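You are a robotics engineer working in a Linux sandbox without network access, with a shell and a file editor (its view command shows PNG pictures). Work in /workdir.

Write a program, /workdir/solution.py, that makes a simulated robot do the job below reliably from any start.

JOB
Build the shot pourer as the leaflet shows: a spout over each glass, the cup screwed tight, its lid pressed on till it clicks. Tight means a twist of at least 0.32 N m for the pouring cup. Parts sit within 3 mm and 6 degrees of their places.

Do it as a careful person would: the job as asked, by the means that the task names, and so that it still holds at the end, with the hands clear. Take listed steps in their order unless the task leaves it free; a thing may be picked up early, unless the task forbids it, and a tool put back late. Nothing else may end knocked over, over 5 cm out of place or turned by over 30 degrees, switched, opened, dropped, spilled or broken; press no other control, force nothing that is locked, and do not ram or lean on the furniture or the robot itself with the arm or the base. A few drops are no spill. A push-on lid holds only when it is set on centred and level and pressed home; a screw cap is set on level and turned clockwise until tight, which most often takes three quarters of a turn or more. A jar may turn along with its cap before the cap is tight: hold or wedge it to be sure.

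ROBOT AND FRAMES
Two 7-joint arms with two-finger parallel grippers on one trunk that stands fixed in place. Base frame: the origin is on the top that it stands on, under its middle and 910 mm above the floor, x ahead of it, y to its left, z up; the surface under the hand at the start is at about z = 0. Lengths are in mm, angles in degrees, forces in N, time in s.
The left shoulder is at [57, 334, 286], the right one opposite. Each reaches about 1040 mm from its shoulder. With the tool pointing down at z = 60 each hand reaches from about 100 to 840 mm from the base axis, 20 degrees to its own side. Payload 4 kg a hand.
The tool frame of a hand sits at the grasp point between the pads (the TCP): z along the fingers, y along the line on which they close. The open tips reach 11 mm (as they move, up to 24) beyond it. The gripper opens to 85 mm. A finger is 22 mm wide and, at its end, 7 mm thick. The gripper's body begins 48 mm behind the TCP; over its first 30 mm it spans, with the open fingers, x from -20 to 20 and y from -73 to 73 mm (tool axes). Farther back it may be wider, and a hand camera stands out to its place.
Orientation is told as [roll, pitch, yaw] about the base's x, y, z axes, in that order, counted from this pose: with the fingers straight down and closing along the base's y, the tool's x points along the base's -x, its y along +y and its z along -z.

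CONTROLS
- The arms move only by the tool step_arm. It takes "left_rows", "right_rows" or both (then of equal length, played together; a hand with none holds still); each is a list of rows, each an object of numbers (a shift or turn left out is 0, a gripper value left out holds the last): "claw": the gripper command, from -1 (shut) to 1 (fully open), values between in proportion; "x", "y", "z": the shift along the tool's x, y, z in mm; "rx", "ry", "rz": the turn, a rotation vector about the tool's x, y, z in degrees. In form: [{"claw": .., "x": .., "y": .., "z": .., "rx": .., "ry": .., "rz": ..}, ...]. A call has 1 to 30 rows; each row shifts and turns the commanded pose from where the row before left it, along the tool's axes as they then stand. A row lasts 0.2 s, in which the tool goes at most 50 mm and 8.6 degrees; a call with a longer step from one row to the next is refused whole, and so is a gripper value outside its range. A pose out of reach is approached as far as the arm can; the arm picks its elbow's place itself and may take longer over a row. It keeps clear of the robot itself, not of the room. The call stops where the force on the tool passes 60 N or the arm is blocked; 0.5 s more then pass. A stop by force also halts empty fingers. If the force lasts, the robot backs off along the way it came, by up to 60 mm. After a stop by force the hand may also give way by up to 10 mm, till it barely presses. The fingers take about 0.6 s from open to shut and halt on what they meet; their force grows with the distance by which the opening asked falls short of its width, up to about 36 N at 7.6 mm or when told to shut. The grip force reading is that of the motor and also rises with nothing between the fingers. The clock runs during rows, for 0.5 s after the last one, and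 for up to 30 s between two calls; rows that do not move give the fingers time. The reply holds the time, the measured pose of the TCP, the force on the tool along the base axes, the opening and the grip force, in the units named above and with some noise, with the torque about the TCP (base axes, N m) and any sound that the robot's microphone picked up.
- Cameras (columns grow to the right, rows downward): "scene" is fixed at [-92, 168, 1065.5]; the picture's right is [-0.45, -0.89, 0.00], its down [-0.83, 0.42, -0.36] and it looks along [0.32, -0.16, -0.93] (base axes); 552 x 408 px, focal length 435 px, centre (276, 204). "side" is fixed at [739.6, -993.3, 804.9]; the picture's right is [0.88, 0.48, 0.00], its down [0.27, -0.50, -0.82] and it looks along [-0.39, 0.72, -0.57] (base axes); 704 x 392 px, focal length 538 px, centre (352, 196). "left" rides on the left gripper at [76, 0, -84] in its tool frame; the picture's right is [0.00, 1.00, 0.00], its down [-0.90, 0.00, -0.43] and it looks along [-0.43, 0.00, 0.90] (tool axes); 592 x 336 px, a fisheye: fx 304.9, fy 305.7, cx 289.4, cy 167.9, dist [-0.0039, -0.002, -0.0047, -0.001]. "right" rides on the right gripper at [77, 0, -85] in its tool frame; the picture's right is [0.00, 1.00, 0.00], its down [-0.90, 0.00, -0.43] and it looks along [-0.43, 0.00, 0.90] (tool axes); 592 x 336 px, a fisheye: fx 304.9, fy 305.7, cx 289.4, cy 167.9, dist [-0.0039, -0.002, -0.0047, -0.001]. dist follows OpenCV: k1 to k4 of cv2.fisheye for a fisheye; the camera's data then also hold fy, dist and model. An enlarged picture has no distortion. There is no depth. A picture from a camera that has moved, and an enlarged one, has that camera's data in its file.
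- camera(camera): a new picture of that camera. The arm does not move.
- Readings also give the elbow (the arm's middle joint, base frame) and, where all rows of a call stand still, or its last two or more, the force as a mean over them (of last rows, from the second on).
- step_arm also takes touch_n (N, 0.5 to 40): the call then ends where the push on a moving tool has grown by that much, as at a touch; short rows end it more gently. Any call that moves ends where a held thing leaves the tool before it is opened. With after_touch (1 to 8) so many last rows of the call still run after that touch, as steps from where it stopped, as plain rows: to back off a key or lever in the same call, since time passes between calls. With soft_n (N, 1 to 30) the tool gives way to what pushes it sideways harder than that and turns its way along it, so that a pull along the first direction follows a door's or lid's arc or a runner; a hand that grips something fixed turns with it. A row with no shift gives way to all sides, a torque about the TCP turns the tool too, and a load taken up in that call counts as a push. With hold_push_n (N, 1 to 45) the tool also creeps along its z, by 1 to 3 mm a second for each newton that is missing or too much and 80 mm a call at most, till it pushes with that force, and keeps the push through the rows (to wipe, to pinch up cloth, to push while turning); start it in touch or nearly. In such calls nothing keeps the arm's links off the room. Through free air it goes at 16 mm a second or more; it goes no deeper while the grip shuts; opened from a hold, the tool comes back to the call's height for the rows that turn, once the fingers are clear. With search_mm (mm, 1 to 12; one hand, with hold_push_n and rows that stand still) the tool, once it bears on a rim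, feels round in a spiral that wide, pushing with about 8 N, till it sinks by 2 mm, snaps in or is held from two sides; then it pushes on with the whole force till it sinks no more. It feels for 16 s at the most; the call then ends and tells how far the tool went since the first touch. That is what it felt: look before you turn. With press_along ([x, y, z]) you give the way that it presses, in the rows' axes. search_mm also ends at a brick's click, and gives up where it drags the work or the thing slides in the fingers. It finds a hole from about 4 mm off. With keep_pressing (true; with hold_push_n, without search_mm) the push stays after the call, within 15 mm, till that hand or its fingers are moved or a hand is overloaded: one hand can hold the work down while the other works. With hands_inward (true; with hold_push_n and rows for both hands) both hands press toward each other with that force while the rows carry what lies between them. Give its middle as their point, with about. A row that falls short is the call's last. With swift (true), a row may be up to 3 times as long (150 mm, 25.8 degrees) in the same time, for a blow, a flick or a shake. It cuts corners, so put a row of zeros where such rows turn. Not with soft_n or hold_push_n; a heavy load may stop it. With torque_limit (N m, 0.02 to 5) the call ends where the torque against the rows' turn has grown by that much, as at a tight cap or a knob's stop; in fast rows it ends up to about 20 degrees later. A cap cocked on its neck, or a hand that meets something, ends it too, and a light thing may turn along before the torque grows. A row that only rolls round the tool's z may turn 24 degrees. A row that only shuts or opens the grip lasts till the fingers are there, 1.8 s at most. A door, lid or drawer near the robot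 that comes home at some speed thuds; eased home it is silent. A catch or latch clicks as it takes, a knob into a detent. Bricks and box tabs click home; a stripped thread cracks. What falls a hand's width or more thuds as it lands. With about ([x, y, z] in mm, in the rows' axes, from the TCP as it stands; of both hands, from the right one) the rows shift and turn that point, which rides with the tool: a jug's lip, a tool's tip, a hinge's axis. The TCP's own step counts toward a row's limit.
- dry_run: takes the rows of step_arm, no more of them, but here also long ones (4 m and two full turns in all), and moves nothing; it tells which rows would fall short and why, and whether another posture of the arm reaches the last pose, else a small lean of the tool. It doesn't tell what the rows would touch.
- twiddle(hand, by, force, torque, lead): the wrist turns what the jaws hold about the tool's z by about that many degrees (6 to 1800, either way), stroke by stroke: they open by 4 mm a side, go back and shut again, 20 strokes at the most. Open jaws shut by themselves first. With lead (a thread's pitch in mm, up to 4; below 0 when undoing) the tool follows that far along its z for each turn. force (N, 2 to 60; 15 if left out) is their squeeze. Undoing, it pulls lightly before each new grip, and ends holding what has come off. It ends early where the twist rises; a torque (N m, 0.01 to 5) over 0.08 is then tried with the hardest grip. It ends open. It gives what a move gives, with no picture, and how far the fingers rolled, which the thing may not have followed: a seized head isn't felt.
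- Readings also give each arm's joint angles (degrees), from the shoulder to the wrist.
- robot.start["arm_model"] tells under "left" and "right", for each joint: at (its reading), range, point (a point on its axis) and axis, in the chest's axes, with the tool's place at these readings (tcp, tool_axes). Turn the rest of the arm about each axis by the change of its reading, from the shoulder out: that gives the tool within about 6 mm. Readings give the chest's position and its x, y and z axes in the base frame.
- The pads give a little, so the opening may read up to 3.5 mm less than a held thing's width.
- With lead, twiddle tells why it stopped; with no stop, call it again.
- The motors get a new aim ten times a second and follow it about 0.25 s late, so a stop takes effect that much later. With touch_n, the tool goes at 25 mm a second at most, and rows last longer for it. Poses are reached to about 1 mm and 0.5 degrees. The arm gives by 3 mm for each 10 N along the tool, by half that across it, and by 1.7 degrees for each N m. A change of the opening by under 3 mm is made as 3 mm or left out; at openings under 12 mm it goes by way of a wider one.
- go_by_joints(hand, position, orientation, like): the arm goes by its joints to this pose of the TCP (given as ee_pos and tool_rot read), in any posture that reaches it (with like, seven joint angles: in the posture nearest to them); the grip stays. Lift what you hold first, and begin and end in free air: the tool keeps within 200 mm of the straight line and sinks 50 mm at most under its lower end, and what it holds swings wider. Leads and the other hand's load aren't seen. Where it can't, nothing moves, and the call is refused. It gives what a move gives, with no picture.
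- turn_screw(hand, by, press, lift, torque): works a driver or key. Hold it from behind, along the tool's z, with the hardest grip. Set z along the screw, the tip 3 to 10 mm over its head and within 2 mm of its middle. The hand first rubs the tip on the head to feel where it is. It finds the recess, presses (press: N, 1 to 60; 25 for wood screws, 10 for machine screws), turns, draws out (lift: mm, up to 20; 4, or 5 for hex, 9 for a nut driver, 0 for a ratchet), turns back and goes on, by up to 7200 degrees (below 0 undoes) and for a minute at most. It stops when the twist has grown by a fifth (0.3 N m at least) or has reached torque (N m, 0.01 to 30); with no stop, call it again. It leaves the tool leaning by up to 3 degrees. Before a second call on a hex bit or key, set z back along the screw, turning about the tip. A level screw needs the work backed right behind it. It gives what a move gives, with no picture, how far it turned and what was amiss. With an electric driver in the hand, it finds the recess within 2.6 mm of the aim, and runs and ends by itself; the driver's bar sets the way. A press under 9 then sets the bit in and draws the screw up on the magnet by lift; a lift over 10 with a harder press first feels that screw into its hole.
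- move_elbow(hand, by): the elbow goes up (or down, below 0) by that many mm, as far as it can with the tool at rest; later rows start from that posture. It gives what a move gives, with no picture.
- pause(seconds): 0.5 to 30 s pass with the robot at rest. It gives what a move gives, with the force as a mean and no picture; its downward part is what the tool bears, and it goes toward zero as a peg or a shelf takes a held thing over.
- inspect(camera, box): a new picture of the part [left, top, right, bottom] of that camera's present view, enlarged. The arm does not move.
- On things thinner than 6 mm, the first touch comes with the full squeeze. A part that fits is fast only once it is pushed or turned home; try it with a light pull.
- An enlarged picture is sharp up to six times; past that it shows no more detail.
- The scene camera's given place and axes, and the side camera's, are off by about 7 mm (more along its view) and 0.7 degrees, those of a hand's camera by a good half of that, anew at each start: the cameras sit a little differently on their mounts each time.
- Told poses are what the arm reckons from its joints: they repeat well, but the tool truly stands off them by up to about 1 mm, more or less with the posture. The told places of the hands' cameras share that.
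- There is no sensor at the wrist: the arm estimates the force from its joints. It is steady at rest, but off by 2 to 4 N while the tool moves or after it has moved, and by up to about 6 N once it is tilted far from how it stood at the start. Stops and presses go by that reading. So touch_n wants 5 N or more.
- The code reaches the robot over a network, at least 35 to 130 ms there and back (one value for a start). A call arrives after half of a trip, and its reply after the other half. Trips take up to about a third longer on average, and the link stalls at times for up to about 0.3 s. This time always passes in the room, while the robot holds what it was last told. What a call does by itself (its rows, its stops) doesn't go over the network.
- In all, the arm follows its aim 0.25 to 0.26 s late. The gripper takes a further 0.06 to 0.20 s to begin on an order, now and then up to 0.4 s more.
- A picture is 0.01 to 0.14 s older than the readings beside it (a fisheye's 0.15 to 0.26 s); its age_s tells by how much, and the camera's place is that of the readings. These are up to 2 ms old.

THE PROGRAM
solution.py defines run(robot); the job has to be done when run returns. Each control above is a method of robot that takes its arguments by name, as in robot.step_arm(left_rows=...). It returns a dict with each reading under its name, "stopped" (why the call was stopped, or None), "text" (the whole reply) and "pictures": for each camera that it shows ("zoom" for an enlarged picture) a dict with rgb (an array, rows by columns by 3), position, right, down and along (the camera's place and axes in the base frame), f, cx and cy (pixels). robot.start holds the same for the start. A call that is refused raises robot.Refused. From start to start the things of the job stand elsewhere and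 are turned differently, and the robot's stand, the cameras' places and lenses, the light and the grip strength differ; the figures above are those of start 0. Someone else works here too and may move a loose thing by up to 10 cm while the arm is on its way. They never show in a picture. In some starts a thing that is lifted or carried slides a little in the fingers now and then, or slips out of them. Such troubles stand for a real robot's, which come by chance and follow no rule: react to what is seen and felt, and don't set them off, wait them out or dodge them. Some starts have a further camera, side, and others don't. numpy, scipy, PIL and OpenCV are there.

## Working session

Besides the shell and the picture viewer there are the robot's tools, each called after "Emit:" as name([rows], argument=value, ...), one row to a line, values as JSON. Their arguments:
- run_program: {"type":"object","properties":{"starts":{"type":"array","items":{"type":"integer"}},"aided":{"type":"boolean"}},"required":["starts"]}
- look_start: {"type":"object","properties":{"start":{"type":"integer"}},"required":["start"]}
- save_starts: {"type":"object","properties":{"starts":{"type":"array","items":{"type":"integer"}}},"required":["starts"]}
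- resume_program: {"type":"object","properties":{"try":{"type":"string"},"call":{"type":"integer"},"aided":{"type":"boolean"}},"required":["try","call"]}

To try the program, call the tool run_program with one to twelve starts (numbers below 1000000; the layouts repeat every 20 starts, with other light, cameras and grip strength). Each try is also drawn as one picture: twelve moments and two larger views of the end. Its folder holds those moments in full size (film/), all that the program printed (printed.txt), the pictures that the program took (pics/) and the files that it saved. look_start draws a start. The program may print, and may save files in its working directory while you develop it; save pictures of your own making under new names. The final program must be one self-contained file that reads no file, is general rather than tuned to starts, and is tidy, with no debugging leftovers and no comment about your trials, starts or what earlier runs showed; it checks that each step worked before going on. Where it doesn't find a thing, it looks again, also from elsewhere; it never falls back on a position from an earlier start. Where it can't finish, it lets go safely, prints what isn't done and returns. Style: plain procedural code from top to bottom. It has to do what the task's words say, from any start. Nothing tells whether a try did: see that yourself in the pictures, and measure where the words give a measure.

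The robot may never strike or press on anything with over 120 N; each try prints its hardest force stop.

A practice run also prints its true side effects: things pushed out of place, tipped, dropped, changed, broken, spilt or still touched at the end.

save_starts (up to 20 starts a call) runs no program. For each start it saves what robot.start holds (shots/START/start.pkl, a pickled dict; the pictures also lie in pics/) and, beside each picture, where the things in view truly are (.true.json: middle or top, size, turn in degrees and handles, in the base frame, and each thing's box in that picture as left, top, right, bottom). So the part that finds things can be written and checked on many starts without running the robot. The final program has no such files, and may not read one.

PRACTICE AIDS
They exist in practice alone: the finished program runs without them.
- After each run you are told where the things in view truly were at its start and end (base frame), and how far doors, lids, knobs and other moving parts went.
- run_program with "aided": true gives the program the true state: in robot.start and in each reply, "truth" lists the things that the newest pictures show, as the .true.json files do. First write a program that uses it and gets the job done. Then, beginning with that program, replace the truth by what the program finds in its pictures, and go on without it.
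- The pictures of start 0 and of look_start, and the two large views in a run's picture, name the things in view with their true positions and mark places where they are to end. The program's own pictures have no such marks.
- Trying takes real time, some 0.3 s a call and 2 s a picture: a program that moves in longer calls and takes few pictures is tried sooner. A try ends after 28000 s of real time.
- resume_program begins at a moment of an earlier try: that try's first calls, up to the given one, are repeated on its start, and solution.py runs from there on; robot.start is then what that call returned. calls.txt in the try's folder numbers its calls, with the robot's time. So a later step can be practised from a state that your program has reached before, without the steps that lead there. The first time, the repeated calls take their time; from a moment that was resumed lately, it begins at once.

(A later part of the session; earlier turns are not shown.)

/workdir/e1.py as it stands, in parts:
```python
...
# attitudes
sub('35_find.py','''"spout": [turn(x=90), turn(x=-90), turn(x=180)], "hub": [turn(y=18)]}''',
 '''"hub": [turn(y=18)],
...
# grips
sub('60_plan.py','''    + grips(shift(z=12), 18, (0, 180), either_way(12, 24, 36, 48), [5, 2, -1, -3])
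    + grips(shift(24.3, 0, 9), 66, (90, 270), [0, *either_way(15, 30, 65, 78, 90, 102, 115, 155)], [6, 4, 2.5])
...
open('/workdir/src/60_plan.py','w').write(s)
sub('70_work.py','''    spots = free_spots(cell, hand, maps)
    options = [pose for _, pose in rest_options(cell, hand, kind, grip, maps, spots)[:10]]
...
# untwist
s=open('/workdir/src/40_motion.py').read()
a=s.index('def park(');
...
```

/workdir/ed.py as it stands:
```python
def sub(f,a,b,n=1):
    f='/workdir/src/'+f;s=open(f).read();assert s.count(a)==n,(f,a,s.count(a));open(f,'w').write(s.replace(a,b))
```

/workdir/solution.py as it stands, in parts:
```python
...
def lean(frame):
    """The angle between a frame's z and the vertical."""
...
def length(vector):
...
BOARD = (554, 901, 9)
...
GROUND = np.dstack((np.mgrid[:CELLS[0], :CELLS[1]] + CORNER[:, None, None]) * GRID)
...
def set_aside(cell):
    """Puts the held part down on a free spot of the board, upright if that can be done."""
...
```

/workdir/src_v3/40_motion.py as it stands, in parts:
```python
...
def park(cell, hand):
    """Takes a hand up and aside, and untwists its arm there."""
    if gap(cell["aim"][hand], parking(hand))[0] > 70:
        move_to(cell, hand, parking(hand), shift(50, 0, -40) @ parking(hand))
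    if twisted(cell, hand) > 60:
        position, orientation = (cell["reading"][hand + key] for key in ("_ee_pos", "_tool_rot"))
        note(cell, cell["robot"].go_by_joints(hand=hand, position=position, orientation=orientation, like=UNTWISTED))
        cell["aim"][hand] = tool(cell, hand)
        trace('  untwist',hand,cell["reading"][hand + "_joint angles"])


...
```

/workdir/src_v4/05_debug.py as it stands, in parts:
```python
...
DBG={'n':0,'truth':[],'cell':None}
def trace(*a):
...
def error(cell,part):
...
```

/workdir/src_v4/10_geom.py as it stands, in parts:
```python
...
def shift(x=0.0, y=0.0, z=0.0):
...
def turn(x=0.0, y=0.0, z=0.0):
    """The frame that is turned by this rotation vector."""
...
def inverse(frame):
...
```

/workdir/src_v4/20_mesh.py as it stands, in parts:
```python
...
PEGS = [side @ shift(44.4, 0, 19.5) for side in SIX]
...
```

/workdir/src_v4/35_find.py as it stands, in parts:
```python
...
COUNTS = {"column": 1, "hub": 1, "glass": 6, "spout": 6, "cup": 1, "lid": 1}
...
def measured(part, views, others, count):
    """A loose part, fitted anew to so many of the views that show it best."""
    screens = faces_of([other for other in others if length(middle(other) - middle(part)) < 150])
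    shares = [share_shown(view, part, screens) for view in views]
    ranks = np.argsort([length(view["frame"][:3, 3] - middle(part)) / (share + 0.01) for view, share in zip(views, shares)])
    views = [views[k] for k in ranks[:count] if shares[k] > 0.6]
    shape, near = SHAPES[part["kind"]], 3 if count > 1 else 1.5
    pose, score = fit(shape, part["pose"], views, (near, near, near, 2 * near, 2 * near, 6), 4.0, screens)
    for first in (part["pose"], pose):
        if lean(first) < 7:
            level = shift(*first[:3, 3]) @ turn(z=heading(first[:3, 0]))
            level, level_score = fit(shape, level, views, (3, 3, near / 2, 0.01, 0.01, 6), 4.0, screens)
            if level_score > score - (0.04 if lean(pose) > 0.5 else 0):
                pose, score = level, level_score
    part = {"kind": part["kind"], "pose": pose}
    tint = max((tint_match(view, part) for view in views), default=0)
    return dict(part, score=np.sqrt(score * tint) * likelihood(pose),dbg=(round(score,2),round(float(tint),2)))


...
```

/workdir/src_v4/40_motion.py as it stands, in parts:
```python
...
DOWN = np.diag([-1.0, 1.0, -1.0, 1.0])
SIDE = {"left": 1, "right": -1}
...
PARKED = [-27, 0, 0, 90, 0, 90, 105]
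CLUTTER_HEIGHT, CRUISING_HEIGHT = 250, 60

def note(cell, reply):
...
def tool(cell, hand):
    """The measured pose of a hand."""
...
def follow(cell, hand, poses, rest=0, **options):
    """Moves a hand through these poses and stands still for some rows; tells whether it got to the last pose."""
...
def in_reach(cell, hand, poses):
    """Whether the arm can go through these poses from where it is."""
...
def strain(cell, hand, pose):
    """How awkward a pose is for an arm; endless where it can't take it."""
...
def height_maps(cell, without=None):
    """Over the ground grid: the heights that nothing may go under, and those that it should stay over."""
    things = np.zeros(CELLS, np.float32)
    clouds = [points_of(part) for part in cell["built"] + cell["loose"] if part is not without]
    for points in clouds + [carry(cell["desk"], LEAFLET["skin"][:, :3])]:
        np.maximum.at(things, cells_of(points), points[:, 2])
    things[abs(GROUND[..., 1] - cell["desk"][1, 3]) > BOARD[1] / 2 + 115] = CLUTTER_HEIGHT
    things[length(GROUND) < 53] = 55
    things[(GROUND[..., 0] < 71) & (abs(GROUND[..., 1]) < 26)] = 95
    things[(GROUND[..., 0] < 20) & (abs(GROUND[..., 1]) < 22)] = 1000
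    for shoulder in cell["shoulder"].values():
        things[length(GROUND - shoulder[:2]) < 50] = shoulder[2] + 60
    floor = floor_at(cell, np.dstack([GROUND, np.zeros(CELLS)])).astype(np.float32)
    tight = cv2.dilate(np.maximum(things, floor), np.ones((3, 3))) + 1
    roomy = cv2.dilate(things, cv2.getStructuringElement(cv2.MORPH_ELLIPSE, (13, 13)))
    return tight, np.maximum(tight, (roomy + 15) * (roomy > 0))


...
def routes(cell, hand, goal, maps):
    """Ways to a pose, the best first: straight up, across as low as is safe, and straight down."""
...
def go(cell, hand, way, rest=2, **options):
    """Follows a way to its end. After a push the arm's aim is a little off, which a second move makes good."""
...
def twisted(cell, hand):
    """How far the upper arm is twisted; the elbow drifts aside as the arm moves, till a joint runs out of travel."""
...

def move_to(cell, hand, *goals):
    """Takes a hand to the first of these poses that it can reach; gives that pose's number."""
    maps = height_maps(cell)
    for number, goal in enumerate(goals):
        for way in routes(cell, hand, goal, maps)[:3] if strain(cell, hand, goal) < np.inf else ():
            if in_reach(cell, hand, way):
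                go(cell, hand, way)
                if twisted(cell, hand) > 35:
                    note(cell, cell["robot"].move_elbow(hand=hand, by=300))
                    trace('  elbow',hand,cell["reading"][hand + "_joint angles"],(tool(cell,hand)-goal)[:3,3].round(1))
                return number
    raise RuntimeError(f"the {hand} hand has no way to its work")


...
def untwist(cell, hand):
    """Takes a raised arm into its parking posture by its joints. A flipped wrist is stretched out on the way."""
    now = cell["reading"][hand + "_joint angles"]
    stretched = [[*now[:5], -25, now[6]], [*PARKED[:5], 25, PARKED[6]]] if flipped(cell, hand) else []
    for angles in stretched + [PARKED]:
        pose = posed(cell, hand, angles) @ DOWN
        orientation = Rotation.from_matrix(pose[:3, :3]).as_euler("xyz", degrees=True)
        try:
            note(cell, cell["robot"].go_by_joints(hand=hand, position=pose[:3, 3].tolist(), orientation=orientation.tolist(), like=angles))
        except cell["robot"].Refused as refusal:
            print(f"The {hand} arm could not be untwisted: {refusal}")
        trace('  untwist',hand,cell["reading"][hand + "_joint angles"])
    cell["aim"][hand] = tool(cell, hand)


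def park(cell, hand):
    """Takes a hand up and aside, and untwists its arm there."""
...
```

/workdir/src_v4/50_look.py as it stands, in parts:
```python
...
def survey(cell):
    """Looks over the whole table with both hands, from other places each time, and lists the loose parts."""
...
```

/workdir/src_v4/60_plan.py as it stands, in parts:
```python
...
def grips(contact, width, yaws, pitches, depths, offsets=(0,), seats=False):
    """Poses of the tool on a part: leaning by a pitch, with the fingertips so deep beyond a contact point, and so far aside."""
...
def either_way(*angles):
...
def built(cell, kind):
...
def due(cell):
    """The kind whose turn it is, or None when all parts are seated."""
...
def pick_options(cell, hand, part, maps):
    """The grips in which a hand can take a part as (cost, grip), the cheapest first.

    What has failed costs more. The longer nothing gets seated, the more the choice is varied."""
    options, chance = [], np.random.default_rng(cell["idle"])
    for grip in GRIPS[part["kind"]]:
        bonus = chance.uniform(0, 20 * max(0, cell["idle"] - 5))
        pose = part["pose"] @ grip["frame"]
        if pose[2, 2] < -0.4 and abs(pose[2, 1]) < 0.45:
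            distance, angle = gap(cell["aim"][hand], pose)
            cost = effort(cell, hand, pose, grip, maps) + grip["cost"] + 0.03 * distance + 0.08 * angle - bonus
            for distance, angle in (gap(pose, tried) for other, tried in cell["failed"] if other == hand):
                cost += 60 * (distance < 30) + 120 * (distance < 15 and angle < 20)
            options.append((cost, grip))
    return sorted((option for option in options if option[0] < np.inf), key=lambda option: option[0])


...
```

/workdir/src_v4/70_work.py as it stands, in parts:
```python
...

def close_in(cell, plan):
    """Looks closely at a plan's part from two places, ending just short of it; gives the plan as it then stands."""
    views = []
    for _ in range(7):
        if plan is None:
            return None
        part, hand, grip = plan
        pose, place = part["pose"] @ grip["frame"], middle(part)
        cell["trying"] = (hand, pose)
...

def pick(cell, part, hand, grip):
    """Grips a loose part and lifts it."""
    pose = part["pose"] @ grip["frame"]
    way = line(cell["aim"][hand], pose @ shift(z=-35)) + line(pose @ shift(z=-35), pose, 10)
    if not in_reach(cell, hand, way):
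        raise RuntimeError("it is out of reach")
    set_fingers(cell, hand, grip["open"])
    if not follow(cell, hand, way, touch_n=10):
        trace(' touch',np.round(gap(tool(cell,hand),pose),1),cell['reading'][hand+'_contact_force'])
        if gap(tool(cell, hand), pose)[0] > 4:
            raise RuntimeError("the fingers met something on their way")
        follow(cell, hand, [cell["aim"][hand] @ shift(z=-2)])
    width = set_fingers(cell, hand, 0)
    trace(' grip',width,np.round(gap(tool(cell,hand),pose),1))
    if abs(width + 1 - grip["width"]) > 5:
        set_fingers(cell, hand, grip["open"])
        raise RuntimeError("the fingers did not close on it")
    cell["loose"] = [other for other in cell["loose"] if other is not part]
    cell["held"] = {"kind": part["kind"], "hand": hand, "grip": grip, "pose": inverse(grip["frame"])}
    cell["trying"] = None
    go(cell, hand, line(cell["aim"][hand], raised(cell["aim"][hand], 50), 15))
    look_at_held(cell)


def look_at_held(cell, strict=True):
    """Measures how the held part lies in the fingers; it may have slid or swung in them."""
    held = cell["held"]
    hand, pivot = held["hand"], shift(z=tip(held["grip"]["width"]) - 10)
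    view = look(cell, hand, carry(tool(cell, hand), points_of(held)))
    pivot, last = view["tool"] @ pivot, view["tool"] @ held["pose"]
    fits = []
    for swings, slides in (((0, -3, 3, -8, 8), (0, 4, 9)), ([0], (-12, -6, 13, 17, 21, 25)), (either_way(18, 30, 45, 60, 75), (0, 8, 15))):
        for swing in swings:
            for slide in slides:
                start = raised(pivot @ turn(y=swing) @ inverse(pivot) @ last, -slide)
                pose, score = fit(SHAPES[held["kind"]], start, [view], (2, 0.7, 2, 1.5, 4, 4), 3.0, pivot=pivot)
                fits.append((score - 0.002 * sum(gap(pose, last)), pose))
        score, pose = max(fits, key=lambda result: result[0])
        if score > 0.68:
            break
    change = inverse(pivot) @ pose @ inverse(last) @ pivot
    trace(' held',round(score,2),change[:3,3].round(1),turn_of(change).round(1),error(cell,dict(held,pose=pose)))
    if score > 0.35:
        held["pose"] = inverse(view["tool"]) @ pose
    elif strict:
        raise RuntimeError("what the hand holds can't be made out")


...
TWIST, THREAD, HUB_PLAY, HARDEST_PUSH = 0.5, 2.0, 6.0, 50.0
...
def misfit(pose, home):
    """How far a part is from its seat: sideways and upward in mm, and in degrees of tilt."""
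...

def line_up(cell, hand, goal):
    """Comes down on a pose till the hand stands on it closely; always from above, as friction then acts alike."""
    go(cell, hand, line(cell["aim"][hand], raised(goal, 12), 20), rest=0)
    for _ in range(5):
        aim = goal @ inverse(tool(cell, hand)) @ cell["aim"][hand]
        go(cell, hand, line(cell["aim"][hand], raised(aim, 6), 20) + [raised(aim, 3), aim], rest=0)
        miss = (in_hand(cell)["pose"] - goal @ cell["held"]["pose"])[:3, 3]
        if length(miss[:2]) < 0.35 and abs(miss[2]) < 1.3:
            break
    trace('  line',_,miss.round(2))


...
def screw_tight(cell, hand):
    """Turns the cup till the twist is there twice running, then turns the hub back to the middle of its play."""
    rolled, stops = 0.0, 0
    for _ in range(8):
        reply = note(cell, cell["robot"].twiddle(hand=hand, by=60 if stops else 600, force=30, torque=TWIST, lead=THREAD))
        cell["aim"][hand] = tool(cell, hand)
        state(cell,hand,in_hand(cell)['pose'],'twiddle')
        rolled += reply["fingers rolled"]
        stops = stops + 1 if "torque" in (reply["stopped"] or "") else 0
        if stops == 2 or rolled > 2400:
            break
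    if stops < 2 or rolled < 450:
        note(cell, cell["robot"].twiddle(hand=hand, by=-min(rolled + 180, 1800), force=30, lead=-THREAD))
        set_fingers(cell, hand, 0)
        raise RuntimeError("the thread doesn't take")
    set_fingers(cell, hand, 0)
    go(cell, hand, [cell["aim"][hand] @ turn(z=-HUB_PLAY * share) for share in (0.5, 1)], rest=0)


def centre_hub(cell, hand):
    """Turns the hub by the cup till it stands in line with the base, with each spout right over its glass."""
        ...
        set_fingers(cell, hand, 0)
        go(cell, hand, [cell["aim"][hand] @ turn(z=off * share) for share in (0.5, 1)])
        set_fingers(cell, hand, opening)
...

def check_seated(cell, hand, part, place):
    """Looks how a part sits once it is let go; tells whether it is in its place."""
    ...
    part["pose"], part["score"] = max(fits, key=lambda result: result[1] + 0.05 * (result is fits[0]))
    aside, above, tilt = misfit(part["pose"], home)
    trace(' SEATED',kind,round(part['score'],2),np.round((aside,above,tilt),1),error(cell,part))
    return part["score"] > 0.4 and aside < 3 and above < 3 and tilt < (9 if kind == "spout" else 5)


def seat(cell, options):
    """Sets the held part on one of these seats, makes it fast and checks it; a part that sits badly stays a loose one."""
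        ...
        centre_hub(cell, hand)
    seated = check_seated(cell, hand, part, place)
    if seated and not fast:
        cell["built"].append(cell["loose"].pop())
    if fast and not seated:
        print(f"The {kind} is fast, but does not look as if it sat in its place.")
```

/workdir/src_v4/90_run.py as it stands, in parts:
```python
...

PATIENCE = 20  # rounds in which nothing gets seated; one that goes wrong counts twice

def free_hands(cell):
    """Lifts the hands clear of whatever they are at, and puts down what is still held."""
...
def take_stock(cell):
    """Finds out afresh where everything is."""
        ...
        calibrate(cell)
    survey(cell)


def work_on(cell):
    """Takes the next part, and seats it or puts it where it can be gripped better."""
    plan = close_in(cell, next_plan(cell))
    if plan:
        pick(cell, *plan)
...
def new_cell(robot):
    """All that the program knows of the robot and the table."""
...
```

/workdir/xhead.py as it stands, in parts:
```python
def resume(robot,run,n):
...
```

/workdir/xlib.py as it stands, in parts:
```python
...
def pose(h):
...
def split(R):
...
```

```bash
cd /workdir && python - <<'E'
import glob,re,collections,numpy as np
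D=collections.defaultdict(list);S=collections.defaultdict(list)
for f in sorted(glob.glob('runs/01[89]_start*/trace.txt')+glob.glob('runs/02*_start*/trace.txt')):
    for l in open(f):
        w=l.split()
        if len(w)>4 and w[2]=='in':
            v=[float(x) for x in re.findall(r'-?[\d.]+',l.split('[')[1].split(']')[0])]
            D[w[3]].append((int(w[4]),*v))
        if len(w)>4 and w[2]=='SEATED':
            v=[float(x) for x in re.findall(r'-?[\d.]+',l.split('[')[1].split(']')[0])]
            S[w[3]].append((float(w[4]),*v))
for k,v in D.items():
    v=np.array(v);print(k,len(v),'attempts',np.bincount(v[:,0].astype(int)),'above hist',np.histogram(v[:,2],[-9,0,1,2,3,4,5,6,7,8,9,10,11,12,30])[0])
for k,v in S.items():
    v=np.array(v);print(k,len(v),'score',np.percentile(v[:,0],[0,2,50]).round(2),'aside',np.percentile(v[:,1],[50,98,100]).round(1),'above',np.percentile(v[:,2],[0,50,98,100]).round(1),'tilt',np.percentile(v[:,3],[50,98,100]).round(1))
E
```

```text
column 41 attempts [36  5] above hist [23 11  2  0  0  0  0  0  0  0  0  0  0  5]
hub 44 attempts [36  4  1  1  1  1] above hist [ 9 25  1  0  1  0  1  0  0  0  0  0  0  7]
glass 221 attempts [208  10   2   1] above hist [ 32 161  17   0   2   9   0   0   0   0   0   0   0   0]
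spout 207 attempts [186  14   3   2   1   1] above hist [106  57  20   0   1   0   0   1   2   7   6   4   2   1]
cup 34 attempts [23  5  3  1  1  1] above hist [ 0  0  0  0  0  0  5 14  3  1  0  3  8  0]
lid 26 attempts [22  4] above hist [ 0  1  9 10  1  0  1  0  4  0  0  0  0  0]
column 36 score [0.72 0.74 0.89] aside [0.3 0.5 0.5] above [-0.6  0.1  0.2  0.3] tilt [0.2 0.5 0.6]
hub 35 score [0.73 0.73 0.79] aside [0.6 0.9 0.9] above [-0.2  0.   0.2  0.3] tilt [0.3 0.7 0.8]
glass 208 score [0.69 0.75 0.81] aside [0.7 1.6 1.8] above [-0.1  0.8  2.3  2.6] tilt [0.5 1.6 1.9]
spout 184 score [0.74 0.79 0.86] aside [0.4 1.  1.3] above [-0.9  0.2  1.   3.5] tilt [1.  3.4 8.5]
cup 22 score [0.49 0.52 0.61] aside [0.2 0.7 0.7] above [-0.2  0.2  1.1  1.4] tilt [0.5 1.  1.1]
lid 22 score [0.75 0.75 0.86] aside [0.4 0.6 0.6] above [0.4 1.  1.4 1.4] tilt [0.7 2.9 2.9]
```

```bash
cd /workdir && python - <<'E'
from ed import sub
sub('40_motion.py','''def move_to(cell, hand, *goals):
    """Takes a hand to the first of these poses that it can reach; gives that pose's number."""
    maps = height_maps(cell)
    for number, goal in enumerate(goals):
        for way in routes(cell, hand, goal, maps)[:3] if strain(cell, hand, goal) < np.inf else ():
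            if in_reach(cell, hand, way):
                go(cell, hand, way)
                if twisted(cell, hand) > 35:
                    note(cell, cell["robot"].move_elbow(hand=hand, by=300))
                    trace('  elbow',hand,cell["reading"][hand + "_joint angles"],(tool(cell,hand)-goal)[:3,3].round(1))
                return number
''','''def go_elbow_up(cell, hand, way):
    """Follows a way and keeps the elbow high. With the tool tilted it can swing out fast, so the way is then taken in bits."""
    stride = 5 if max(lean(pose @ DOWN) for pose in way) > 25 else len(way)
    for first in range(0, len(way), stride):
        go(cell, hand, way[first:first + stride], rest=2 * (first + stride >= len(way)))
        trace('  bit',hand,cell["reading"][hand + "_joint angles"],cell["reading"][hand + "_elbow"]) if stride==5 and twisted(cell,hand)>20 else 0
        if twisted(cell, hand) > 35:
            note(cell, cell["robot"].move_elbow(hand=hand, by=300))
            trace('  elbow',hand,cell["reading"][hand + "_joint angles"],cell["reading"][hand + "_elbow"])


def move_to(cell, hand, *goals):
    """Takes a hand to the first of these poses that it can reach; gives that pose's number."""
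    maps = height_maps(cell)
    for number, goal in enumerate(goals):
        for way in routes(cell, hand, goal, maps)[:3] if strain(cell, hand, goal) < np.inf else ():
            if in_reach(cell, hand, way):
                go_elbow_up(cell, hand, way)
                return number
''')
sub('40_motion.py','''    things[length(GROUND) < 53] = 55
''','''    things[GROUND[..., 1] - cell["desk"][1, 3] > BOARD[1] / 2 + 250] = RACK_HEIGHT
    things[length(GROUND) < 53] = 55
''')
sub('40_motion.py','CLUTTER_HEIGHT, CRUISING_HEIGHT = 250, 60','CLUTTER_HEIGHT, RACK_HEIGHT, CRUISING_HEIGHT = 250, 600, 60')
E
cat > x7.py <<'E'
def run(robot):
    cell=resume(robot,'023_start87',162)
    try:
        set_aside(cell)
    except Exception as e:
        trace('EXC',e)
    trace(cell['reading']['left_joint angles'],cell['reading']['left_elbow'])
    park(cell,'left')
    trace(cell['reading']['left_joint angles'],cell['reading']['left_elbow'])
E
cat src/[0-9]*.py xhead.py x7.py > solution.py; python -m py_compile solution.py
```

```text
(no output)
```

Emit:
resume_program(try="023_start87", call=562)

```text
start 87: the program ran to its end; ended at 983 s after 15 calls; force stops 0; side effects: none; picture: runs/024_start87/film.png
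truly, at the start (base frame, mm): marble base middle [331.0, -42.0, 29.0], turned 87.0 degrees; walnut column middle [346.0, 140.0, 47.0], turned 87.0 degrees; brass hub middle [341.0, 351.0, 35.0], turned 2.0 degrees; shot glass middle [230.0, 268.0, 37.0], turned 136.0 degrees; copper spout middle [145.0, -30.0, 7.0], turned 70.0 degrees; shot glass middle [97.0, 200.0, 19.0], turned -89.0 degrees; copper spout middle [200.0, -389.0, 19.0], turned 101.0 degrees; shot glass middle [427.0, 150.0, 37.0], turned -112.0 degrees; copper spout middle [258.0, -422.0, 19.0], turned 64.0 degrees; shot glass middle [335.0, 229.0, 37.0], turned -90.0 degrees; copper spout middle [145.0, -281.0, 7.0], turned 99.0 degrees; shot glass middle [520.0, 289.0, 37.0], turned 176.0 degrees; copper spout middle [347.0, -232.0, 19.0], turned -176.0 degrees; shot glass middle [467.0, 386.0, 37.0], turned 67.0 degrees; copper spout middle [332.0, -460.0, 16.0], turned -99.0 degrees; pouring cup middle [449.0, -255.0, 57.0], turned -90.0 degrees
truly, at the end (base frame, mm): marble base middle [331.0, -42.0, 29.0], turned 87.0 degrees; walnut column middle [331.0, -42.0, 66.0], turned -34.0 degrees; brass hub middle [331.0, -42.0, 113.0], turned 146.0 degrees; shot glass middle [337.0, 57.0, 57.0], turned 135.0 degrees; copper spout middle [269.0, -71.0, 117.0], turned -156.0 degrees; shot glass middle [327.0, -141.0, 57.0], turned 12.0 degrees; copper spout middle [393.0, -12.0, 117.0], turned 26.0 degrees; shot glass middle [249.0, 12.0, 57.0], turned 19.0 degrees; copper spout middle [274.0, -4.0, 116.0], turned 146.0 degrees; shot glass middle [419.0, 2.0, 57.0], turned -93.0 degrees; copper spout middle [370.0, 231.0, 16.0], turned 90.0 degrees; shot glass middle [413.0, -96.0, 57.0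], turned -84.0 degrees; copper spout middle [326.0, -110.0, 117.0], turned -94.0 degrees; shot glass middle [243.0, -88.0, 57.0], turned 173.0 degrees; copper spout middle [336.0, 26.0, 116.0], turned 86.0 degrees; pouring cup middle [450.0, -255.0, 57.0], turned -90.0 degrees
```

```bash
cd /workdir && cat runs/024_start87/trace.txt
```

```text
962 p0   bit left [-1.8, 38.2, -59.0, 114.7, 19.1, 9.0, 26.0] [315.0, 347.0, 620.0]
967 p0   elbow left [23.4, 25.6, -19.7, 115.6, -71.1, 22.9, 109.0] [226.9, 264.0, 666.1]
972 p1  held 0.9 [-0.5 -0.1  0.2] [ 0.3  1.  -0.4] [370. 231.  51.] t90
976 p1  aside [380. 207.  19.] 90 tool 41 0.4 True
979 p1 [-24.8, 37.7, -3.1, 127.8, -53.5, 47.4, 161.2] [291.0, 442.9, 619.0]
983 p1 [-19.6, 0.5, 8.7, 88.9, 0.0, 90.9, 118.5] [61.9, 337.0, 707.0]
```

```bash
cd /workdir && python - <<'E'
from ed import sub
sub('70_work.py','''def line_up(cell''','''def sits_in(part, home):
    """Whether a part that is let go sits in a seat. Spouts rock on their pegs till the cup holds them down."""
    return np.less(misfit(part["pose"], home), (4, 6, 14) if part["kind"] == "spout" else (3, 3, 5)).all()


def line_up(cell''')
sub('70_work.py','''    aside, above, tilt = misfit(part["pose"], home)
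    trace(' SEATED',kind,round(part['score'],2),np.round((aside,above,tilt),1),error(cell,part))
    return part["score"] > 0.4 and aside < 3 and above < 3 and tilt < (9 if kind == "spout" else 5)
''','''    trace(' SEATED',kind,round(part['score'],2),np.round(misfit(part["pose"], home),1),error(cell,part))
    return part["score"] > 0.4 and sits_in(part, home)
''')
sub('70_work.py','''    seated = check_seated(cell, hand, part, place)
    if seated and not fast:
        cell["built"].append(cell["loose"].pop())
    if fast and not seated:
        print(f"The {kind} is fast, but does not look as if it sat in its place.")
''','''    if not check_seated(cell, hand, part, place):
        raise RuntimeError("it doesn't look as if it sat in its place")
    if not fast:
        cell["built"].append(cell["loose"].pop())
''')
sub('90_run.py','''    survey(cell)

''','''    survey(cell)
    pegs = [hub["pose"] @ peg for hub in built(cell, "hub") for peg in PEGS]
    seated = [part["kind"] == "spout" and any(sits_in(part, peg) for peg in pegs) for part in cell["loose"]]
    cell["built"] += [part for part, sits in zip(cell["loose"], seated) if sits]
    cell["loose"] = [part for part, sits in zip(cell["loose"], seated) if not sits]

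''')
E
awk '/p7[5-9] |p8[0-9] |p9[0-9] |p10[0-6] /' runs/023_start91/trace.txt | cut -c1-260
```

```text
397 p75  held 0.81 [-0.2  0.   0.2] [-0.1 -0.5  0. ] e[-0.3  1.  -0.1] t0/0
397 p75  in glass 0 [0.8 0.6 0.3] right
401 p76  carrier 0.74 [-0.   0.1 -0.1] [-0.  -0.   0.1] 0.1
401 p77  SEATED glass 0.79 [1.4 0.5 0.9] e[-0.2  1.5 -0. ] t1/0
401 p77 plan glass left 414 aside [ 68. 136.  30.] lean 42 w 44
408 p77 MISHAP glass the left hand has no way to its work 
428 p85  carrier 0.54 [ 2.4 -0.   0.2] [-0.3 -0.6  1. ] 0.6
428 p85 survey [443. -30.] [('cu', 64, 451, -253, 0), ('sp', 91, 488, -354, 0), ('sp', 83, 381, -370, 1), ('sp', 88, 174, -381, 4), ('sp', 75, 165, -273, 10), ('sp', 76, 289, -318, 1), ('sp', 69, 162, -30, 9), ('li', 77, 490, -433, 1), ('gl', 60, 100, 139, 83)
428 p85 plan glass right 431 aside [ 68. 136.  31.] lean 41 w 44
428 p85   blocked right [-75. 110.  88.]
428 p85 dry right [-24. 120. 135.]  27: the arm would meet the robot's body; short by 11.0 mm and 1.0 degrees; another posture of the arm reaches the last pose)
428 p85 dry right [-24. 120. 135.]  27: the arm would meet the robot's body; short by 10.0 mm and 1.0 degrees; another posture of the arm reaches the last pose)
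428 p85 dry right [-24. 120. 135.]  26: the arm would meet the robot's body; short by 9.0 mm and 1.0 degrees; another posture of the arm reaches the last pose)
428 p85 dry right [  9. 126.  98.]  28: the arm would meet the robot's body; short by 40.0 mm and 3.0 degrees; another posture of the arm reaches the last pose)
428 p85 dry right [ 35. 130.  68.]  26: the arm would meet the robot's body; short by 11.0 mm and 1.0 degrees; another posture of the arm reaches the last pose)
428 p85 MISHAP glass the right hand has no way to its work 
464 p93  carrier 0.49 [-0.5  0.3  0.1] [ 0.4 -0.7 -1.9] 1.2
464 p93 survey [443. -30.] [('cu', 82, 452, -253, 0), ('sp', 74, 162, -30, 10), ('sp', 79, 380, -370, 0), ('sp', 88, 489, -355, 3), ('sp', 86, 177, -381, 0), ('sp', 87, 289, -317, 2), ('sp', 72, 166, -273, 11), ('li', 72, 489, -433, 0), ('gl', 55, 100, 139, 83
464 p93 plan glass left 489 aside [ 69. 137.  32.] lean 41 w 44
464 p93 MISHAP glass the left hand has no way to its work 
500 p101  carrier 0.48 [0.9 0.1 0.5] [-0.7 -0.7  1. ] 2.0
500 p101 survey [443. -30.] [('cu', 63, 451, -252, 0), ('sp', 88, 487, -354, 0), ('sp', 77, 162, -29, 10), ('sp', 87, 177, -381, 0), ('sp', 87, 383, -371, 4), ('sp', 71, 166, -273, 11), ('sp', 81, 289, -318, 3), ('li', 73, 490, -433, 0), ('gl', 59, 100, 139, 8
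500 p101 plan glass right 480 aside [ 70. 137.  32.] lean 27 w 44
525 p102  high (0.52, 0.67) e[-0.5  2.3  0.7] t84/84
525 p102 plan glass right 455 aside [ 70. 136.  33.] lean 27 w 44
529 p103  close (0.8, 0.67) (0.64, 0.72) e[-0.5  1.8  0.2] t84/84 e[ 0.   2.  -0.1] t84/84
529 p103 plan glass right 452 aside [ 71. 136.  32.] lean 27 w 44
538 p103  grip 43.2 [0.2 0.2]
540 p104  held 0.79 [ 0.9  0.8 -0.3] [ 0.2 -0.2  1.7] e[ 0.1  0.2 -0.1] t84/84
553 p104   elbow right [-45.2, 46.7, -18.7, 132.2, -49.9, 46.9, 168.8] [-1.6 -1.  -1.1]
553 p105  held 0.8 [-0.3  0.1  0.3] [0.  1.  0.3] e[-0.3  2.2  0.3] t1/0
557 p105  aside [ 330. -223.    8.] 0 tool 55 1.1 True
560 p105 plan glass right -38 seat [ 330. -223.   70.] lean 0 w 44
564 p106  high (0.59, 0.79) e[1.1 2.5 1.1] t0/0
564 p106 plan glass right -42 seat [ 329. -221.   73.] lean 0 w 44
```

```bash
cd /workdir && python - <<'E'
import glob,re
for f in sorted(glob.glob('runs/0[12]*_start*/trace.txt')):
    L=open(f).read().split('\n');g=None;n=0
    for i,l in enumerate(L):
        w=l.split()
        if len(w)<3:continue
        if w[2]=='grip':g=i;n+=1
        if 'left the tool' in l and 'MISHAP' in l and g is not None:
            print(f.split('/')[1],'grip#',n,w[3],'dt',int(w[0])-int(L[g].split()[0]),re.findall(r'row \d+',l),[x.split()[2] for x in L[g+1:i]])
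    # slides
    for i,l in enumerate(L):
        w=l.split()
        if len(w)>3 and w[2]=='held':
            v=[float(x) for x in re.findall(r'-?[\d.]+',l.split('[')[1].split(']')[0])]
            if max(map(abs,v))>5:
                g=max([k for k in range(i) if L[k].split()[2:3]==['grip']] or [0])
                print('    slide',f.split('/')[1],v,'dt',int(w[0])-int(L[g].split()[0]))
E
```

```text
017_start20 grip# 6 glass dt 4 ['row 6'] ['held', 'HEARD']
017_start20 grip# 23 spout dt 2 ['row 5'] []
017_start20 grip# 26 spout dt 2 ['row 6'] []
    slide 017_start20 [-0.0, -0.1, 9.7] dt 2
017_start21 grip# 18 glass dt 1 ['row 5'] []
017_start23 grip# 2 hub dt 1 ['row 5'] []Traceback (most recent call last):
  File "<stdin>", line 9, in <module>
IndexError: list index out of range
```

```bash
cd /workdir && python - <<'E'
import glob,re
N=0
for f in sorted(glob.glob('runs/01[789]_start*/trace.txt')+glob.glob('runs/02[0-3]*_start*/trace.txt')):
    L=open(f).read().split('\n');g=None;n=0;out=[]
    for i,l in enumerate(L):
        w=l.split()
        if len(w)<4 or not w[0].isdigit():continue
        if w[2]=='grip':g=i;n+=1;N+=1
        if 'left the tool' in l and 'MISHAP' in l and g is not None:
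            out.append(f"SLIP#{n} {w[3]} dt{int(w[0])-int(L[g].split()[0])} {re.findall(r'row .d+',l)} {[x.split()[2] for x in L[g+1:i] if len(x.split())>2]}")
        if w[2]=='held' and g is not None:
            v=[float(x) for x in re.findall(r'-?[\d.]+',l.split('[')[1].split(']')[0])]
            if max(map(abs,v))>5: out.append(f"slide#{n} {max(map(abs,v))} dt{int(w[0])-int(L[g].split()[0])}")
    if out:print(f.split('/')[1],n,out)
print(N)
E
```

```text
017_start20 26 ['slide#4 9.7 dt2', "SLIP#6 glass dt4 [] ['held', 'HEARD']", 'SLIP#23 spout dt2 [] []', 'SLIP#26 spout dt2 [] []']
017_start21 18 ['SLIP#18 glass dt1 [] []']
017_start23 24 ['SLIP#2 hub dt1 [] []']
017_start24 23 ["SLIP#14 spout dt9 [] ['held', 'MISHAP', 'line', 'line', 'for', 'line', 'options[travel(cell,', 'line', 'hand,', 'line', 'way)', 'line', 'follow(cell,', 'line', 'note(cell,', 'line', 'line', '19', 'held']"]
017_start25 25 ['SLIP#1 column dt2 [] []', 'SLIP#19 spout dt1 [] []', 'SLIP#24 spout dt1 [] []']
017_start26 30 ['slide#22 7.9 dt12', 'slide#24 7.8 dt11', 'slide#28 8.0 dt12', 'slide#29 7.8 dt13', 'slide#30 7.8 dt12']
019_start30 16 ["SLIP#10 spout dt6 [] ['held', 'HEARD']"]
020_start43 69 ['SLIP#12 spout dt1 [] []', 'SLIP#14 spout dt1 [] []', 'SLIP#18 spout dt1 [] []', 'SLIP#32 spout dt2 [] []', 'SLIP#40 spout dt1 [] []', 'SLIP#49 spout dt2 [] []', 'SLIP#63 spout dt1 [] []']
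020_start46 22 ['slide#9 7.6 dt2', "SLIP#14 spout dt4 [] ['held']"]
020_start47 8 ['SLIP#2 hub dt1 [] []']
020_start50 21 ['slide#3 5.7 dt121', 'SLIP#15 spout dt1 [] []']
020_start54 11 ['slide#11 6.7 dt33']
020_start56 20 ['SLIP#15 spout dt1 [] []']
020_start57 70 ["SLIP#12 spout dt5 [] ['held']", 'SLIP#20 spout dt2 [] []']
022_start63 16 ['SLIP#12 spout dt1 [] []']
022_start70 31 ["SLIP#7 glass dt4 [] ['held', 'HEARD']", 'SLIP#18 spout dt1 [] []', "SLIP#19 spout dt3 [] ['held']", 'slide#26 8.8 dt2']
022_start75 24 ["SLIP#11 spout dt5 [] ['held']", 'SLIP#13 spout dt1 [] []']
023_start80 18 ['SLIP#15 spout dt1 [] []']
023_start85 19 ['SLIP#9 spout dt2 [] []']
023_start87 26 ["SLIP#14 spout dt6 [] ['held', 'HEARD']", 'slide#21 7.7 dt13', "SLIP#23 spout dt5 [] ['held', 'HEARD']"]
023_start99 13 ["SLIP#13 spout dt13 [] ['held', 'held', 'carrier', 'MISHAP', 'held']"]
1145
```

```bash
cd /workdir && python - <<'E'
from ed import sub
sub('70_work.py','''    go(cell, hand, [cell["aim"][hand] @ turn(z=-HUB_PLAY * share) for share in (0.5, 1)], rest=0)''','''    follow(cell, hand, [cell["aim"][hand] @ turn(z=-HUB_PLAY * share) for share in (0.5, 1)])''')
sub('70_work.py','''        go(cell, hand, [cell["aim"][hand] @ turn(z=off * share) for share in (0.5, 1)])''','''        follow(cell, hand, [cell["aim"][hand] @ turn(z=off * share) for share in (0.5, 1)], rest=2)''')
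s=open('src/90_run.py').read()
s=s[:s.index('def run(robot)')]+'''def assemble(cell):
    """Works round by round. It takes stock after any trouble, and before the cup locks the spouts in."""
    sure = False
    for _ in range(ROUNDS):
        kind, seated = due(cell), len(cell["built"])
        if kind is None or cell["idle"] > PATIENCE:
            return
        try:
            if not sure:
                take_stock(cell)
                kind = due(cell)
            work_on(cell)
            sure = (kind, due(cell)) != ("spout", "cup")
        except Exception as trouble:
            print(f"Trouble with the {kind}: {trouble}")
            trace('MISHAP',kind,trouble,'' if isinstance(trouble,RuntimeError) else __import__('traceback').format_exc())
            sure = False
        cell["idle"] = 0 if len(cell["built"]) > seated else cell["idle"] + (1 if sure else 2)


def clear_away(cell):
    """Puts down what is still held, and parks the hands."""
    for _ in range(3):
        try:
            free_hands(cell)
            for hand in SIDE:
                park(cell, hand)
            return
        except Exception as trouble:
            print(f"Trouble in clearing the hands: {trouble}")


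def run(robot):
    cell = new_cell(robot)
    assemble(cell)
    clear_away(cell)
    lacking = {kind: count - len(built(cell, kind)) for kind, count in COUNTS.items()}
    if due(cell):
        print("Not done. Still to be seated:", ", ".join(f"{count} x {kind}" for kind, count in lacking.items() if count))
    else:
        print("The shot pourer is built.")
'''
s=s.replace('PATIENCE = 20  # rounds in which nothing gets seated; one that goes wrong counts twice','ROUNDS = 120\nPATIENCE = 30  # rounds in which nothing gets seated; one that goes wrong counts twice')
open('src/90_run.py','w').write(s)
s=open('src/10_geom.py').read()
s='''"""Builds the shot pourer in the leaflet's order: column, hub, six glasses, six spouts, cup, lid.

The parts are found and measured by fitting their shapes to pictures from the hands' cameras. Each is gripped,
measured in the fingers, seated and looked at again. One that lies badly is first set down in a better way.
All that is known of the robot and the table is kept in one dict, the cell.
"""
'''+s
open('src/10_geom.py','w').write(s)
E
cat > strip.py <<'E'
import glob,re
s=''.join(open(f).read() for f in sorted(glob.glob('/workdir/src/[1-9]*.py')))
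L=[l for l in s.split('\n') if not re.match(r'\s*(trace\(|keep\(|state\(|if reply.get\("heard"\):trace)',l)]
s='\n'.join(L).replace(',dbg=(round(score,2),round(float(tint),2))','')
s=re.sub(r'\n+(# -{20})',r'\n\n\n\1',s).rstrip()+'\n'
assert not re.search(r'trace|dbg|DBG|pickle|__import__|open\(|truth',s)
open('/workdir/final.py','w').write(s)
for i,l in enumerate(s.split('\n')):
    if len(l)>130:print(i+1,len(l),l)
E
python strip.py; python -m pyflakes final.py; python -m pycodestyle --max-line-length=130 final.py | head; wc final.py
```

```text
336 132           "hub": [turn(y=18)], "spout": [turn(y=-90), turn(y=6.5) @ turn(x=90), turn(y=6.5) @ turn(x=-90), turn(y=2) @ turn(x=180)]}
673 135     return tilt + 2 * max(0, tilt - 50) + 30 * stretched + 0.5 * max(0, 50 - roll, roll - 285) + 0.1 * max(0, -SIDE[hand] * pose[1, 3])
718 133         boxes += [((-11, 11), (side + 4, side + 7), (end - 19, end), 4), ((-13, 13), (side + 4, side + 15), (end - 44, end - 19), 5),
817 139             note(cell, cell["robot"].go_by_joints(hand=hand, position=pose[:3, 3].tolist(), orientation=orientation.tolist(), like=angles))
1057 139     "cup": grips(shift(z=84), 56, ROUND, [0], [12], seats=True) + grips(shift(z=80), 56, ROUND, either_way(20, 45, 53, 65, 85, 106), [12]),
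1301 139     for swings, slides in (((0, -3, 3, -8, 8), (0, 4, 9)), ([0], (-12, -6, 13, 17, 21, 25)), (either_way(18, 30, 45, 60, 75), (0, 8, 15))):
 1633 10861 82349 final.py
python3.13: No module named pyflakes
python3.13: No module named pycodestyle
```

```bash
cd /workdir && python - <<'E'
from ed import sub
sub('35_find.py','''          "hub": [turn(y=18)], "spout": [turn(y=-90), turn(y=6.5) @ turn(x=90), turn(y=6.5) @ turn(x=-90), turn(y=2) @ turn(x=180)]}''',
'''          "spout": [turn(y=-90), turn(y=6.5) @ turn(x=90), turn(y=6.5) @ turn(x=-90), turn(y=2) @ turn(x=180)],
          "hub": [turn(y=18)]}''')
sub('40_motion.py','''    return tilt + 2 * max(0, tilt - 50) + 30 * stretched + 0.5 * max(0, 50 - roll, roll - 285) + 0.1 * max(0, -SIDE[hand] * pose[1, 3])''',
'''    across = max(0, -SIDE[hand] * pose[1, 3])
    return tilt + 2 * max(0, tilt - 50) + 30 * stretched + 0.5 * max(0, 50 - roll, roll - 285) + 0.1 * across''')
sub('40_motion.py','''(end - 19, end), 4), ((-13, 13)''','''(end - 19, end), 4),
                  ((-13, 13)''')
sub('40_motion.py','''        orientation = Rotation.from_matrix(pose[:3, :3]).as_euler("xyz", degrees=True)
''','''        position, orientation = pose[:3, 3].tolist(), Rotation.from_matrix(pose[:3, :3]).as_euler("xyz", degrees=True).tolist()
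''')
sub('40_motion.py','position=pose[:3, 3].tolist(), orientation=orientation.tolist(),','position=position, orientation=orientation,')
sub('60_plan.py','''seats=True) + grips(shift(z=80)''','''seats=True)
    + grips(shift(z=80)''')
sub('70_work.py','''    for swings, slides in (((0, -3, 3, -8, 8), (0, 4, 9)), ([0], (-12, -6, 13, 17, 21, 25)), (either_way(18, 30, 45, 60, 75), (0, 8, 15))):''','''    for swings, slides in SLIPS:''')
sub('70_work.py','''def close_in(cell''','''# Angles and distances by which a held part may have slipped, the likeliest first.
SLIPS = [((0, -3, 3, -8, 8), (0, 4, 9)), ((0,), (-12, -6, 13, 17, 21, 25)), (either_way(18, 30, 45, 60, 75), (0, 8, 15))]


def close_in(cell''')
E
cat > lint.py <<'E'
import ast,re,builtins
src=open('/workdir/final.py').read();t=ast.parse(src)
loads={n.id for n in ast.walk(t) if isinstance(n,ast.Name) and isinstance(n.ctx,ast.Load)}
top=set()
for n in t.body:
    if isinstance(n,ast.FunctionDef):top.add(n.name)
    elif isinstance(n,ast.Assign):top|={x.id for g in n.targets for x in ast.walk(g) if isinstance(x,ast.Name)}
    elif isinstance(n,(ast.Import,ast.ImportFrom)):top|={(a.asname or a.name) for a in n.names}
print('unused top',top-loads)
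for f in t.body:
    if isinstance(f,ast.FunctionDef):
        st={n.id for n in ast.walk(f) if isinstance(n,ast.Name) and isinstance(n.ctx,ast.Store)}|{a.arg for n in ast.walk(f) if isinstance(n,ast.arguments) for a in n.args+([n.vararg] if n.vararg else [])+([n.kwarg] if n.kwarg else [])}|{n.name for n in ast.walk(f) if isinstance(n,(ast.ExceptHandler,ast.FunctionDef)) and n.name and n is not f}
        ld={n.id for n in ast.walk(f) if isinstance(n,ast.Name) and isinstance(n.ctx,ast.Load)}
        if st-ld-{'_'}:print(f.name,'unused',st-ld)
        if ld-st-top-set(dir(builtins)):print(f.name,'UNDEFINED',ld-st-top-set(dir(builtins)))
        if st&top:print(f.name,'shadows',st&top)
for m in re.finditer(r'\n\n\n\n|[^\n]\n\n?def |[ \t]\n',src):
    l=src[:m.start()].count('\n')+1;print('blank',l,src.split('\n')[l-1][:60])
E
python strip.py; python lint.py
```

```text
unused top set()
body shadows {'lower', 'run', 'line'}
joined shadows {'body'}
block shadows {'stretch'}
find_edges shadows {'middle'}
fit shadows {'moved'}
hints shadows {'around'}
over_peg shadows {'seat'}
seat_options shadows {'seat'}
plans_for shadows {'pick'}
best_plan unused {'pose'}
hemmed_in shadows {'seat'}
look_at_held unused {'change'}
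blank 15 # ----------------------------------------------------------
blank 206 # ----------------------------------------------------------
blank 678 # ----------------------------------------------------------
blank 712 @functools.lru_cache(None)
blank 842 # ----------------------------------------------------------
```

```bash
cd /workdir && python - <<'E'
from ed import sub
import re
def rename(f,func,pairs):
    p='/workdir/src/'+f;s=open(p).read()
    a=s.index('def '+func+'(');m=re.search(r'\n\n\n',s[a:]);b=a+m.start()
    t=s[a:b]
    head,doc,rest=(t.split('"""') if t.count('"""')==2 else (t,None,''))
    for o,n in pairs:
        r=lambda x:re.sub(r'(?<!def )(?<![\w"])'+o+r'(?![\w"(])',n,x)
        head,rest=r(head),r(rest)
    t=head+('"""'+doc+'"""' if doc else '')+rest
    open(p,'w').write(s[:a]+t+s[b:])
rename('20_mesh.py','body',[('lower','under'),('upper','over'),('run','along'),('line','edge')])
rename('20_mesh.py','joined',[('body','shape'),('bodies','shapes')])
rename('20_mesh.py','block',[('stretch','scale')])
rename('30_fit.py','find_edges',[('middle','peak')])
rename('30_fit.py','fit',[('moved','drifts')])
rename('35_find.py','hints',[('around','outside')])
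sub('70_work.py','def seat(cell','def seat_held(cell')
sub('90_run.py','            seat(cell','            seat_held(cell')
sub('70_work.py','def pick(cell','def pick_up(cell')
sub('90_run.py','        pick(cell','        pick_up(cell')
sub('60_plan.py','''                pose = part["pose"] @ grip["frame"]
                trace('plan',part['kind'],hand,int(cost),'seat' if grip['seats'] and cost<300 else 'aside',pose[:3,3].round(),'lean',int(lean(pose@DOWN)),'w',grip['width'])''',
'''                trace('plan',part['kind'],hand,int(cost),'seat' if grip['seats'] and cost<300 else 'aside',(pose:=part["pose"]@grip["frame"])[:3,3].round(),'lean',int(lean(pose@DOWN)),'w',grip['width'])''')
sub('70_work.py','''    change = inverse(pivot) @ pose @ inverse(last) @ pivot
    trace(' held',round(score,2),change[:3,3]''','''    trace(' held',round(score,2),(change:=inverse(pivot)@pose@inverse(last)@pivot)[:3,3]''')
s=open('strip.py').read()
s=s.replace("assert not","s=re.sub(r'(# -{20}.*\\n)\\n(def |@)',r'\\1\\n\\n\\2',s)\nassert not")
open('strip.py','w').write(s)
E
python strip.py; python lint.py; diff src/20_mesh.py src_v4/20_mesh.py; diff src/30_fit.py src_v4/30_fit.py;  diff src/35_find.py src_v4/35_find.py; sh build.sh; python -c "import dev"
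```

```text
unused top {'run'}
blank 715 @functools.lru_cache(None)
19,20c19,20
<             lines += [(*edge, i not in rounded)
<                       for edge in zip(loop, loop[1:], normals[max(i - 1, 0)], normals[min(i, len(faces) - 1)])]
---
>             lines += [(*line, i not in rounded)
>                       for line in zip(loop, loop[1:], normals[max(i - 1, 0)], normals[min(i, len(faces) - 1)])]
22c22
<             lines += [(*edge, sides <= 6) for edge in zip(loop, grid[i + 1], np.roll(normals[i], 1, axis=0), normals[i])]
---
>             lines += [(*line, sides <= 6) for line in zip(loop, grid[i + 1], np.roll(normals[i], 1, axis=0), normals[i])]
27,30c27,30
<     for under, over, facing in zip(grid, grid[1:], normals):
<         for loop in np.linspace(under, over, int(length(over - under).max() / spacing) + 2):
<             along = np.r_[0, np.cumsum(length(np.diff(loop, axis=0)) + 1e-9)]
<             places = np.interp(np.linspace(0, along[-1], int(along[-1] / spacing) + 1, endpoint=False), along, range(sides + 1))
---
>     for lower, upper, facing in zip(grid, grid[1:], normals):
>         for loop in np.linspace(lower, upper, int(length(upper - lower).max() / spacing) + 2):
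>             run = np.r_[0, np.cumsum(length(np.diff(loop, axis=0)) + 1e-9)]
>             places = np.interp(np.linspace(0, run[-1], int(run[-1] / spacing) + 1, endpoint=False), run, range(sides + 1))
47,48c47,48
< def joined(*shapes):
<     return {key: np.concatenate([shape[key] for shape in shapes]) for key in shapes[0]}
---
> def joined(*bodies):
>     return {key: np.concatenate([body[key] for body in bodies]) for key in bodies[0]}
62,63c62,63
<     scale = np.diag([size[0] / 2, size[1] / 2, 1, 1])
<     return lathe([(0, 0), (1, 0), (1, size[2]), (0, size[2])], 4, frame @ scale, **options)
---
>     stretch = np.diag([size[0] / 2, size[1] / 2, 1, 1])
>     return lathe([(0, 0), (1, 0), (1, size[2]), (0, size[2])], 4, frame @ stretch, **options)
79,81c79,81
<     before, peak, after = across[:, :-2], across[:, 1:-1], across[:, 2:]
<     strength = np.maximum(peak - 1.5 * lengthwise[:, 1:-1], 0) / view["grain"]
<     strength = strength ** 2 / (strength ** 2 + 9) * ((peak >= before) & (peak > after))
---
>     before, middle, after = across[:, :-2], across[:, 1:-1], across[:, 2:]
>     strength = np.maximum(middle - 1.5 * lengthwise[:, 1:-1], 0) / view["grain"]
>     strength = strength ** 2 / (strength ** 2 + 9) * ((middle >= before) & (middle > after))
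85,86c85,86
<     offsets = steps[1:-1] + np.clip((after - before) / (2 * (2 * peak - before - after) + 1e-9), -0.5, 0.5)
<     best = np.argmax(strength * peak ** 0.3 * np.exp(-0.5 * (offsets / reach) ** 2), axis=1)
---
>     offsets = steps[1:-1] + np.clip((after - before) / (2 * (2 * middle - before - after) + 1e-9), -0.5, 0.5)
>     best = np.argmax(strength * middle ** 0.3 * np.exp(-0.5 * (offsets / reach) ** 2), axis=1)
108c108
<             drifts = np.array([project(view, carry(pose @ trial, edges[:, :3])) - pixels for trial in trials])
---
>             moved = np.array([project(view, carry(pose @ trial, edges[:, :3])) - pixels for trial in trials])
110c110
<                           *np.sum(drifts * normals, axis=2) * size / 0.01])
---
>                           *np.sum(moved * normals, axis=2) * size / 0.01])
10,11c10
<           "spout": [turn(y=-90), turn(y=6.5) @ turn(x=90), turn(y=6.5) @ turn(x=-90), turn(y=2) @ turn(x=180)],
<           "hub": [turn(y=18)]}
---
>           "hub": [turn(y=18)], "spout": [turn(y=-90), turn(y=6.5) @ turn(x=90), turn(y=6.5) @ turn(x=-90), turn(y=2) @ turn(x=180)]}
102c101
<                 outside = (cv2.dilate(inside, np.ones((5, 5))) > 0).astype(np.float32) - (inside > 0)
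---
>                 around = (cv2.dilate(inside, np.ones((5, 5))) > 0).astype(np.float32) - (inside > 0)
104c103
<                                            inside / inside.sum() - outside / outside.sum(), cv2.TM_CCORR)
---
>                                            inside / inside.sum() - around / around.sum(), cv2.TM_CCORR)
```

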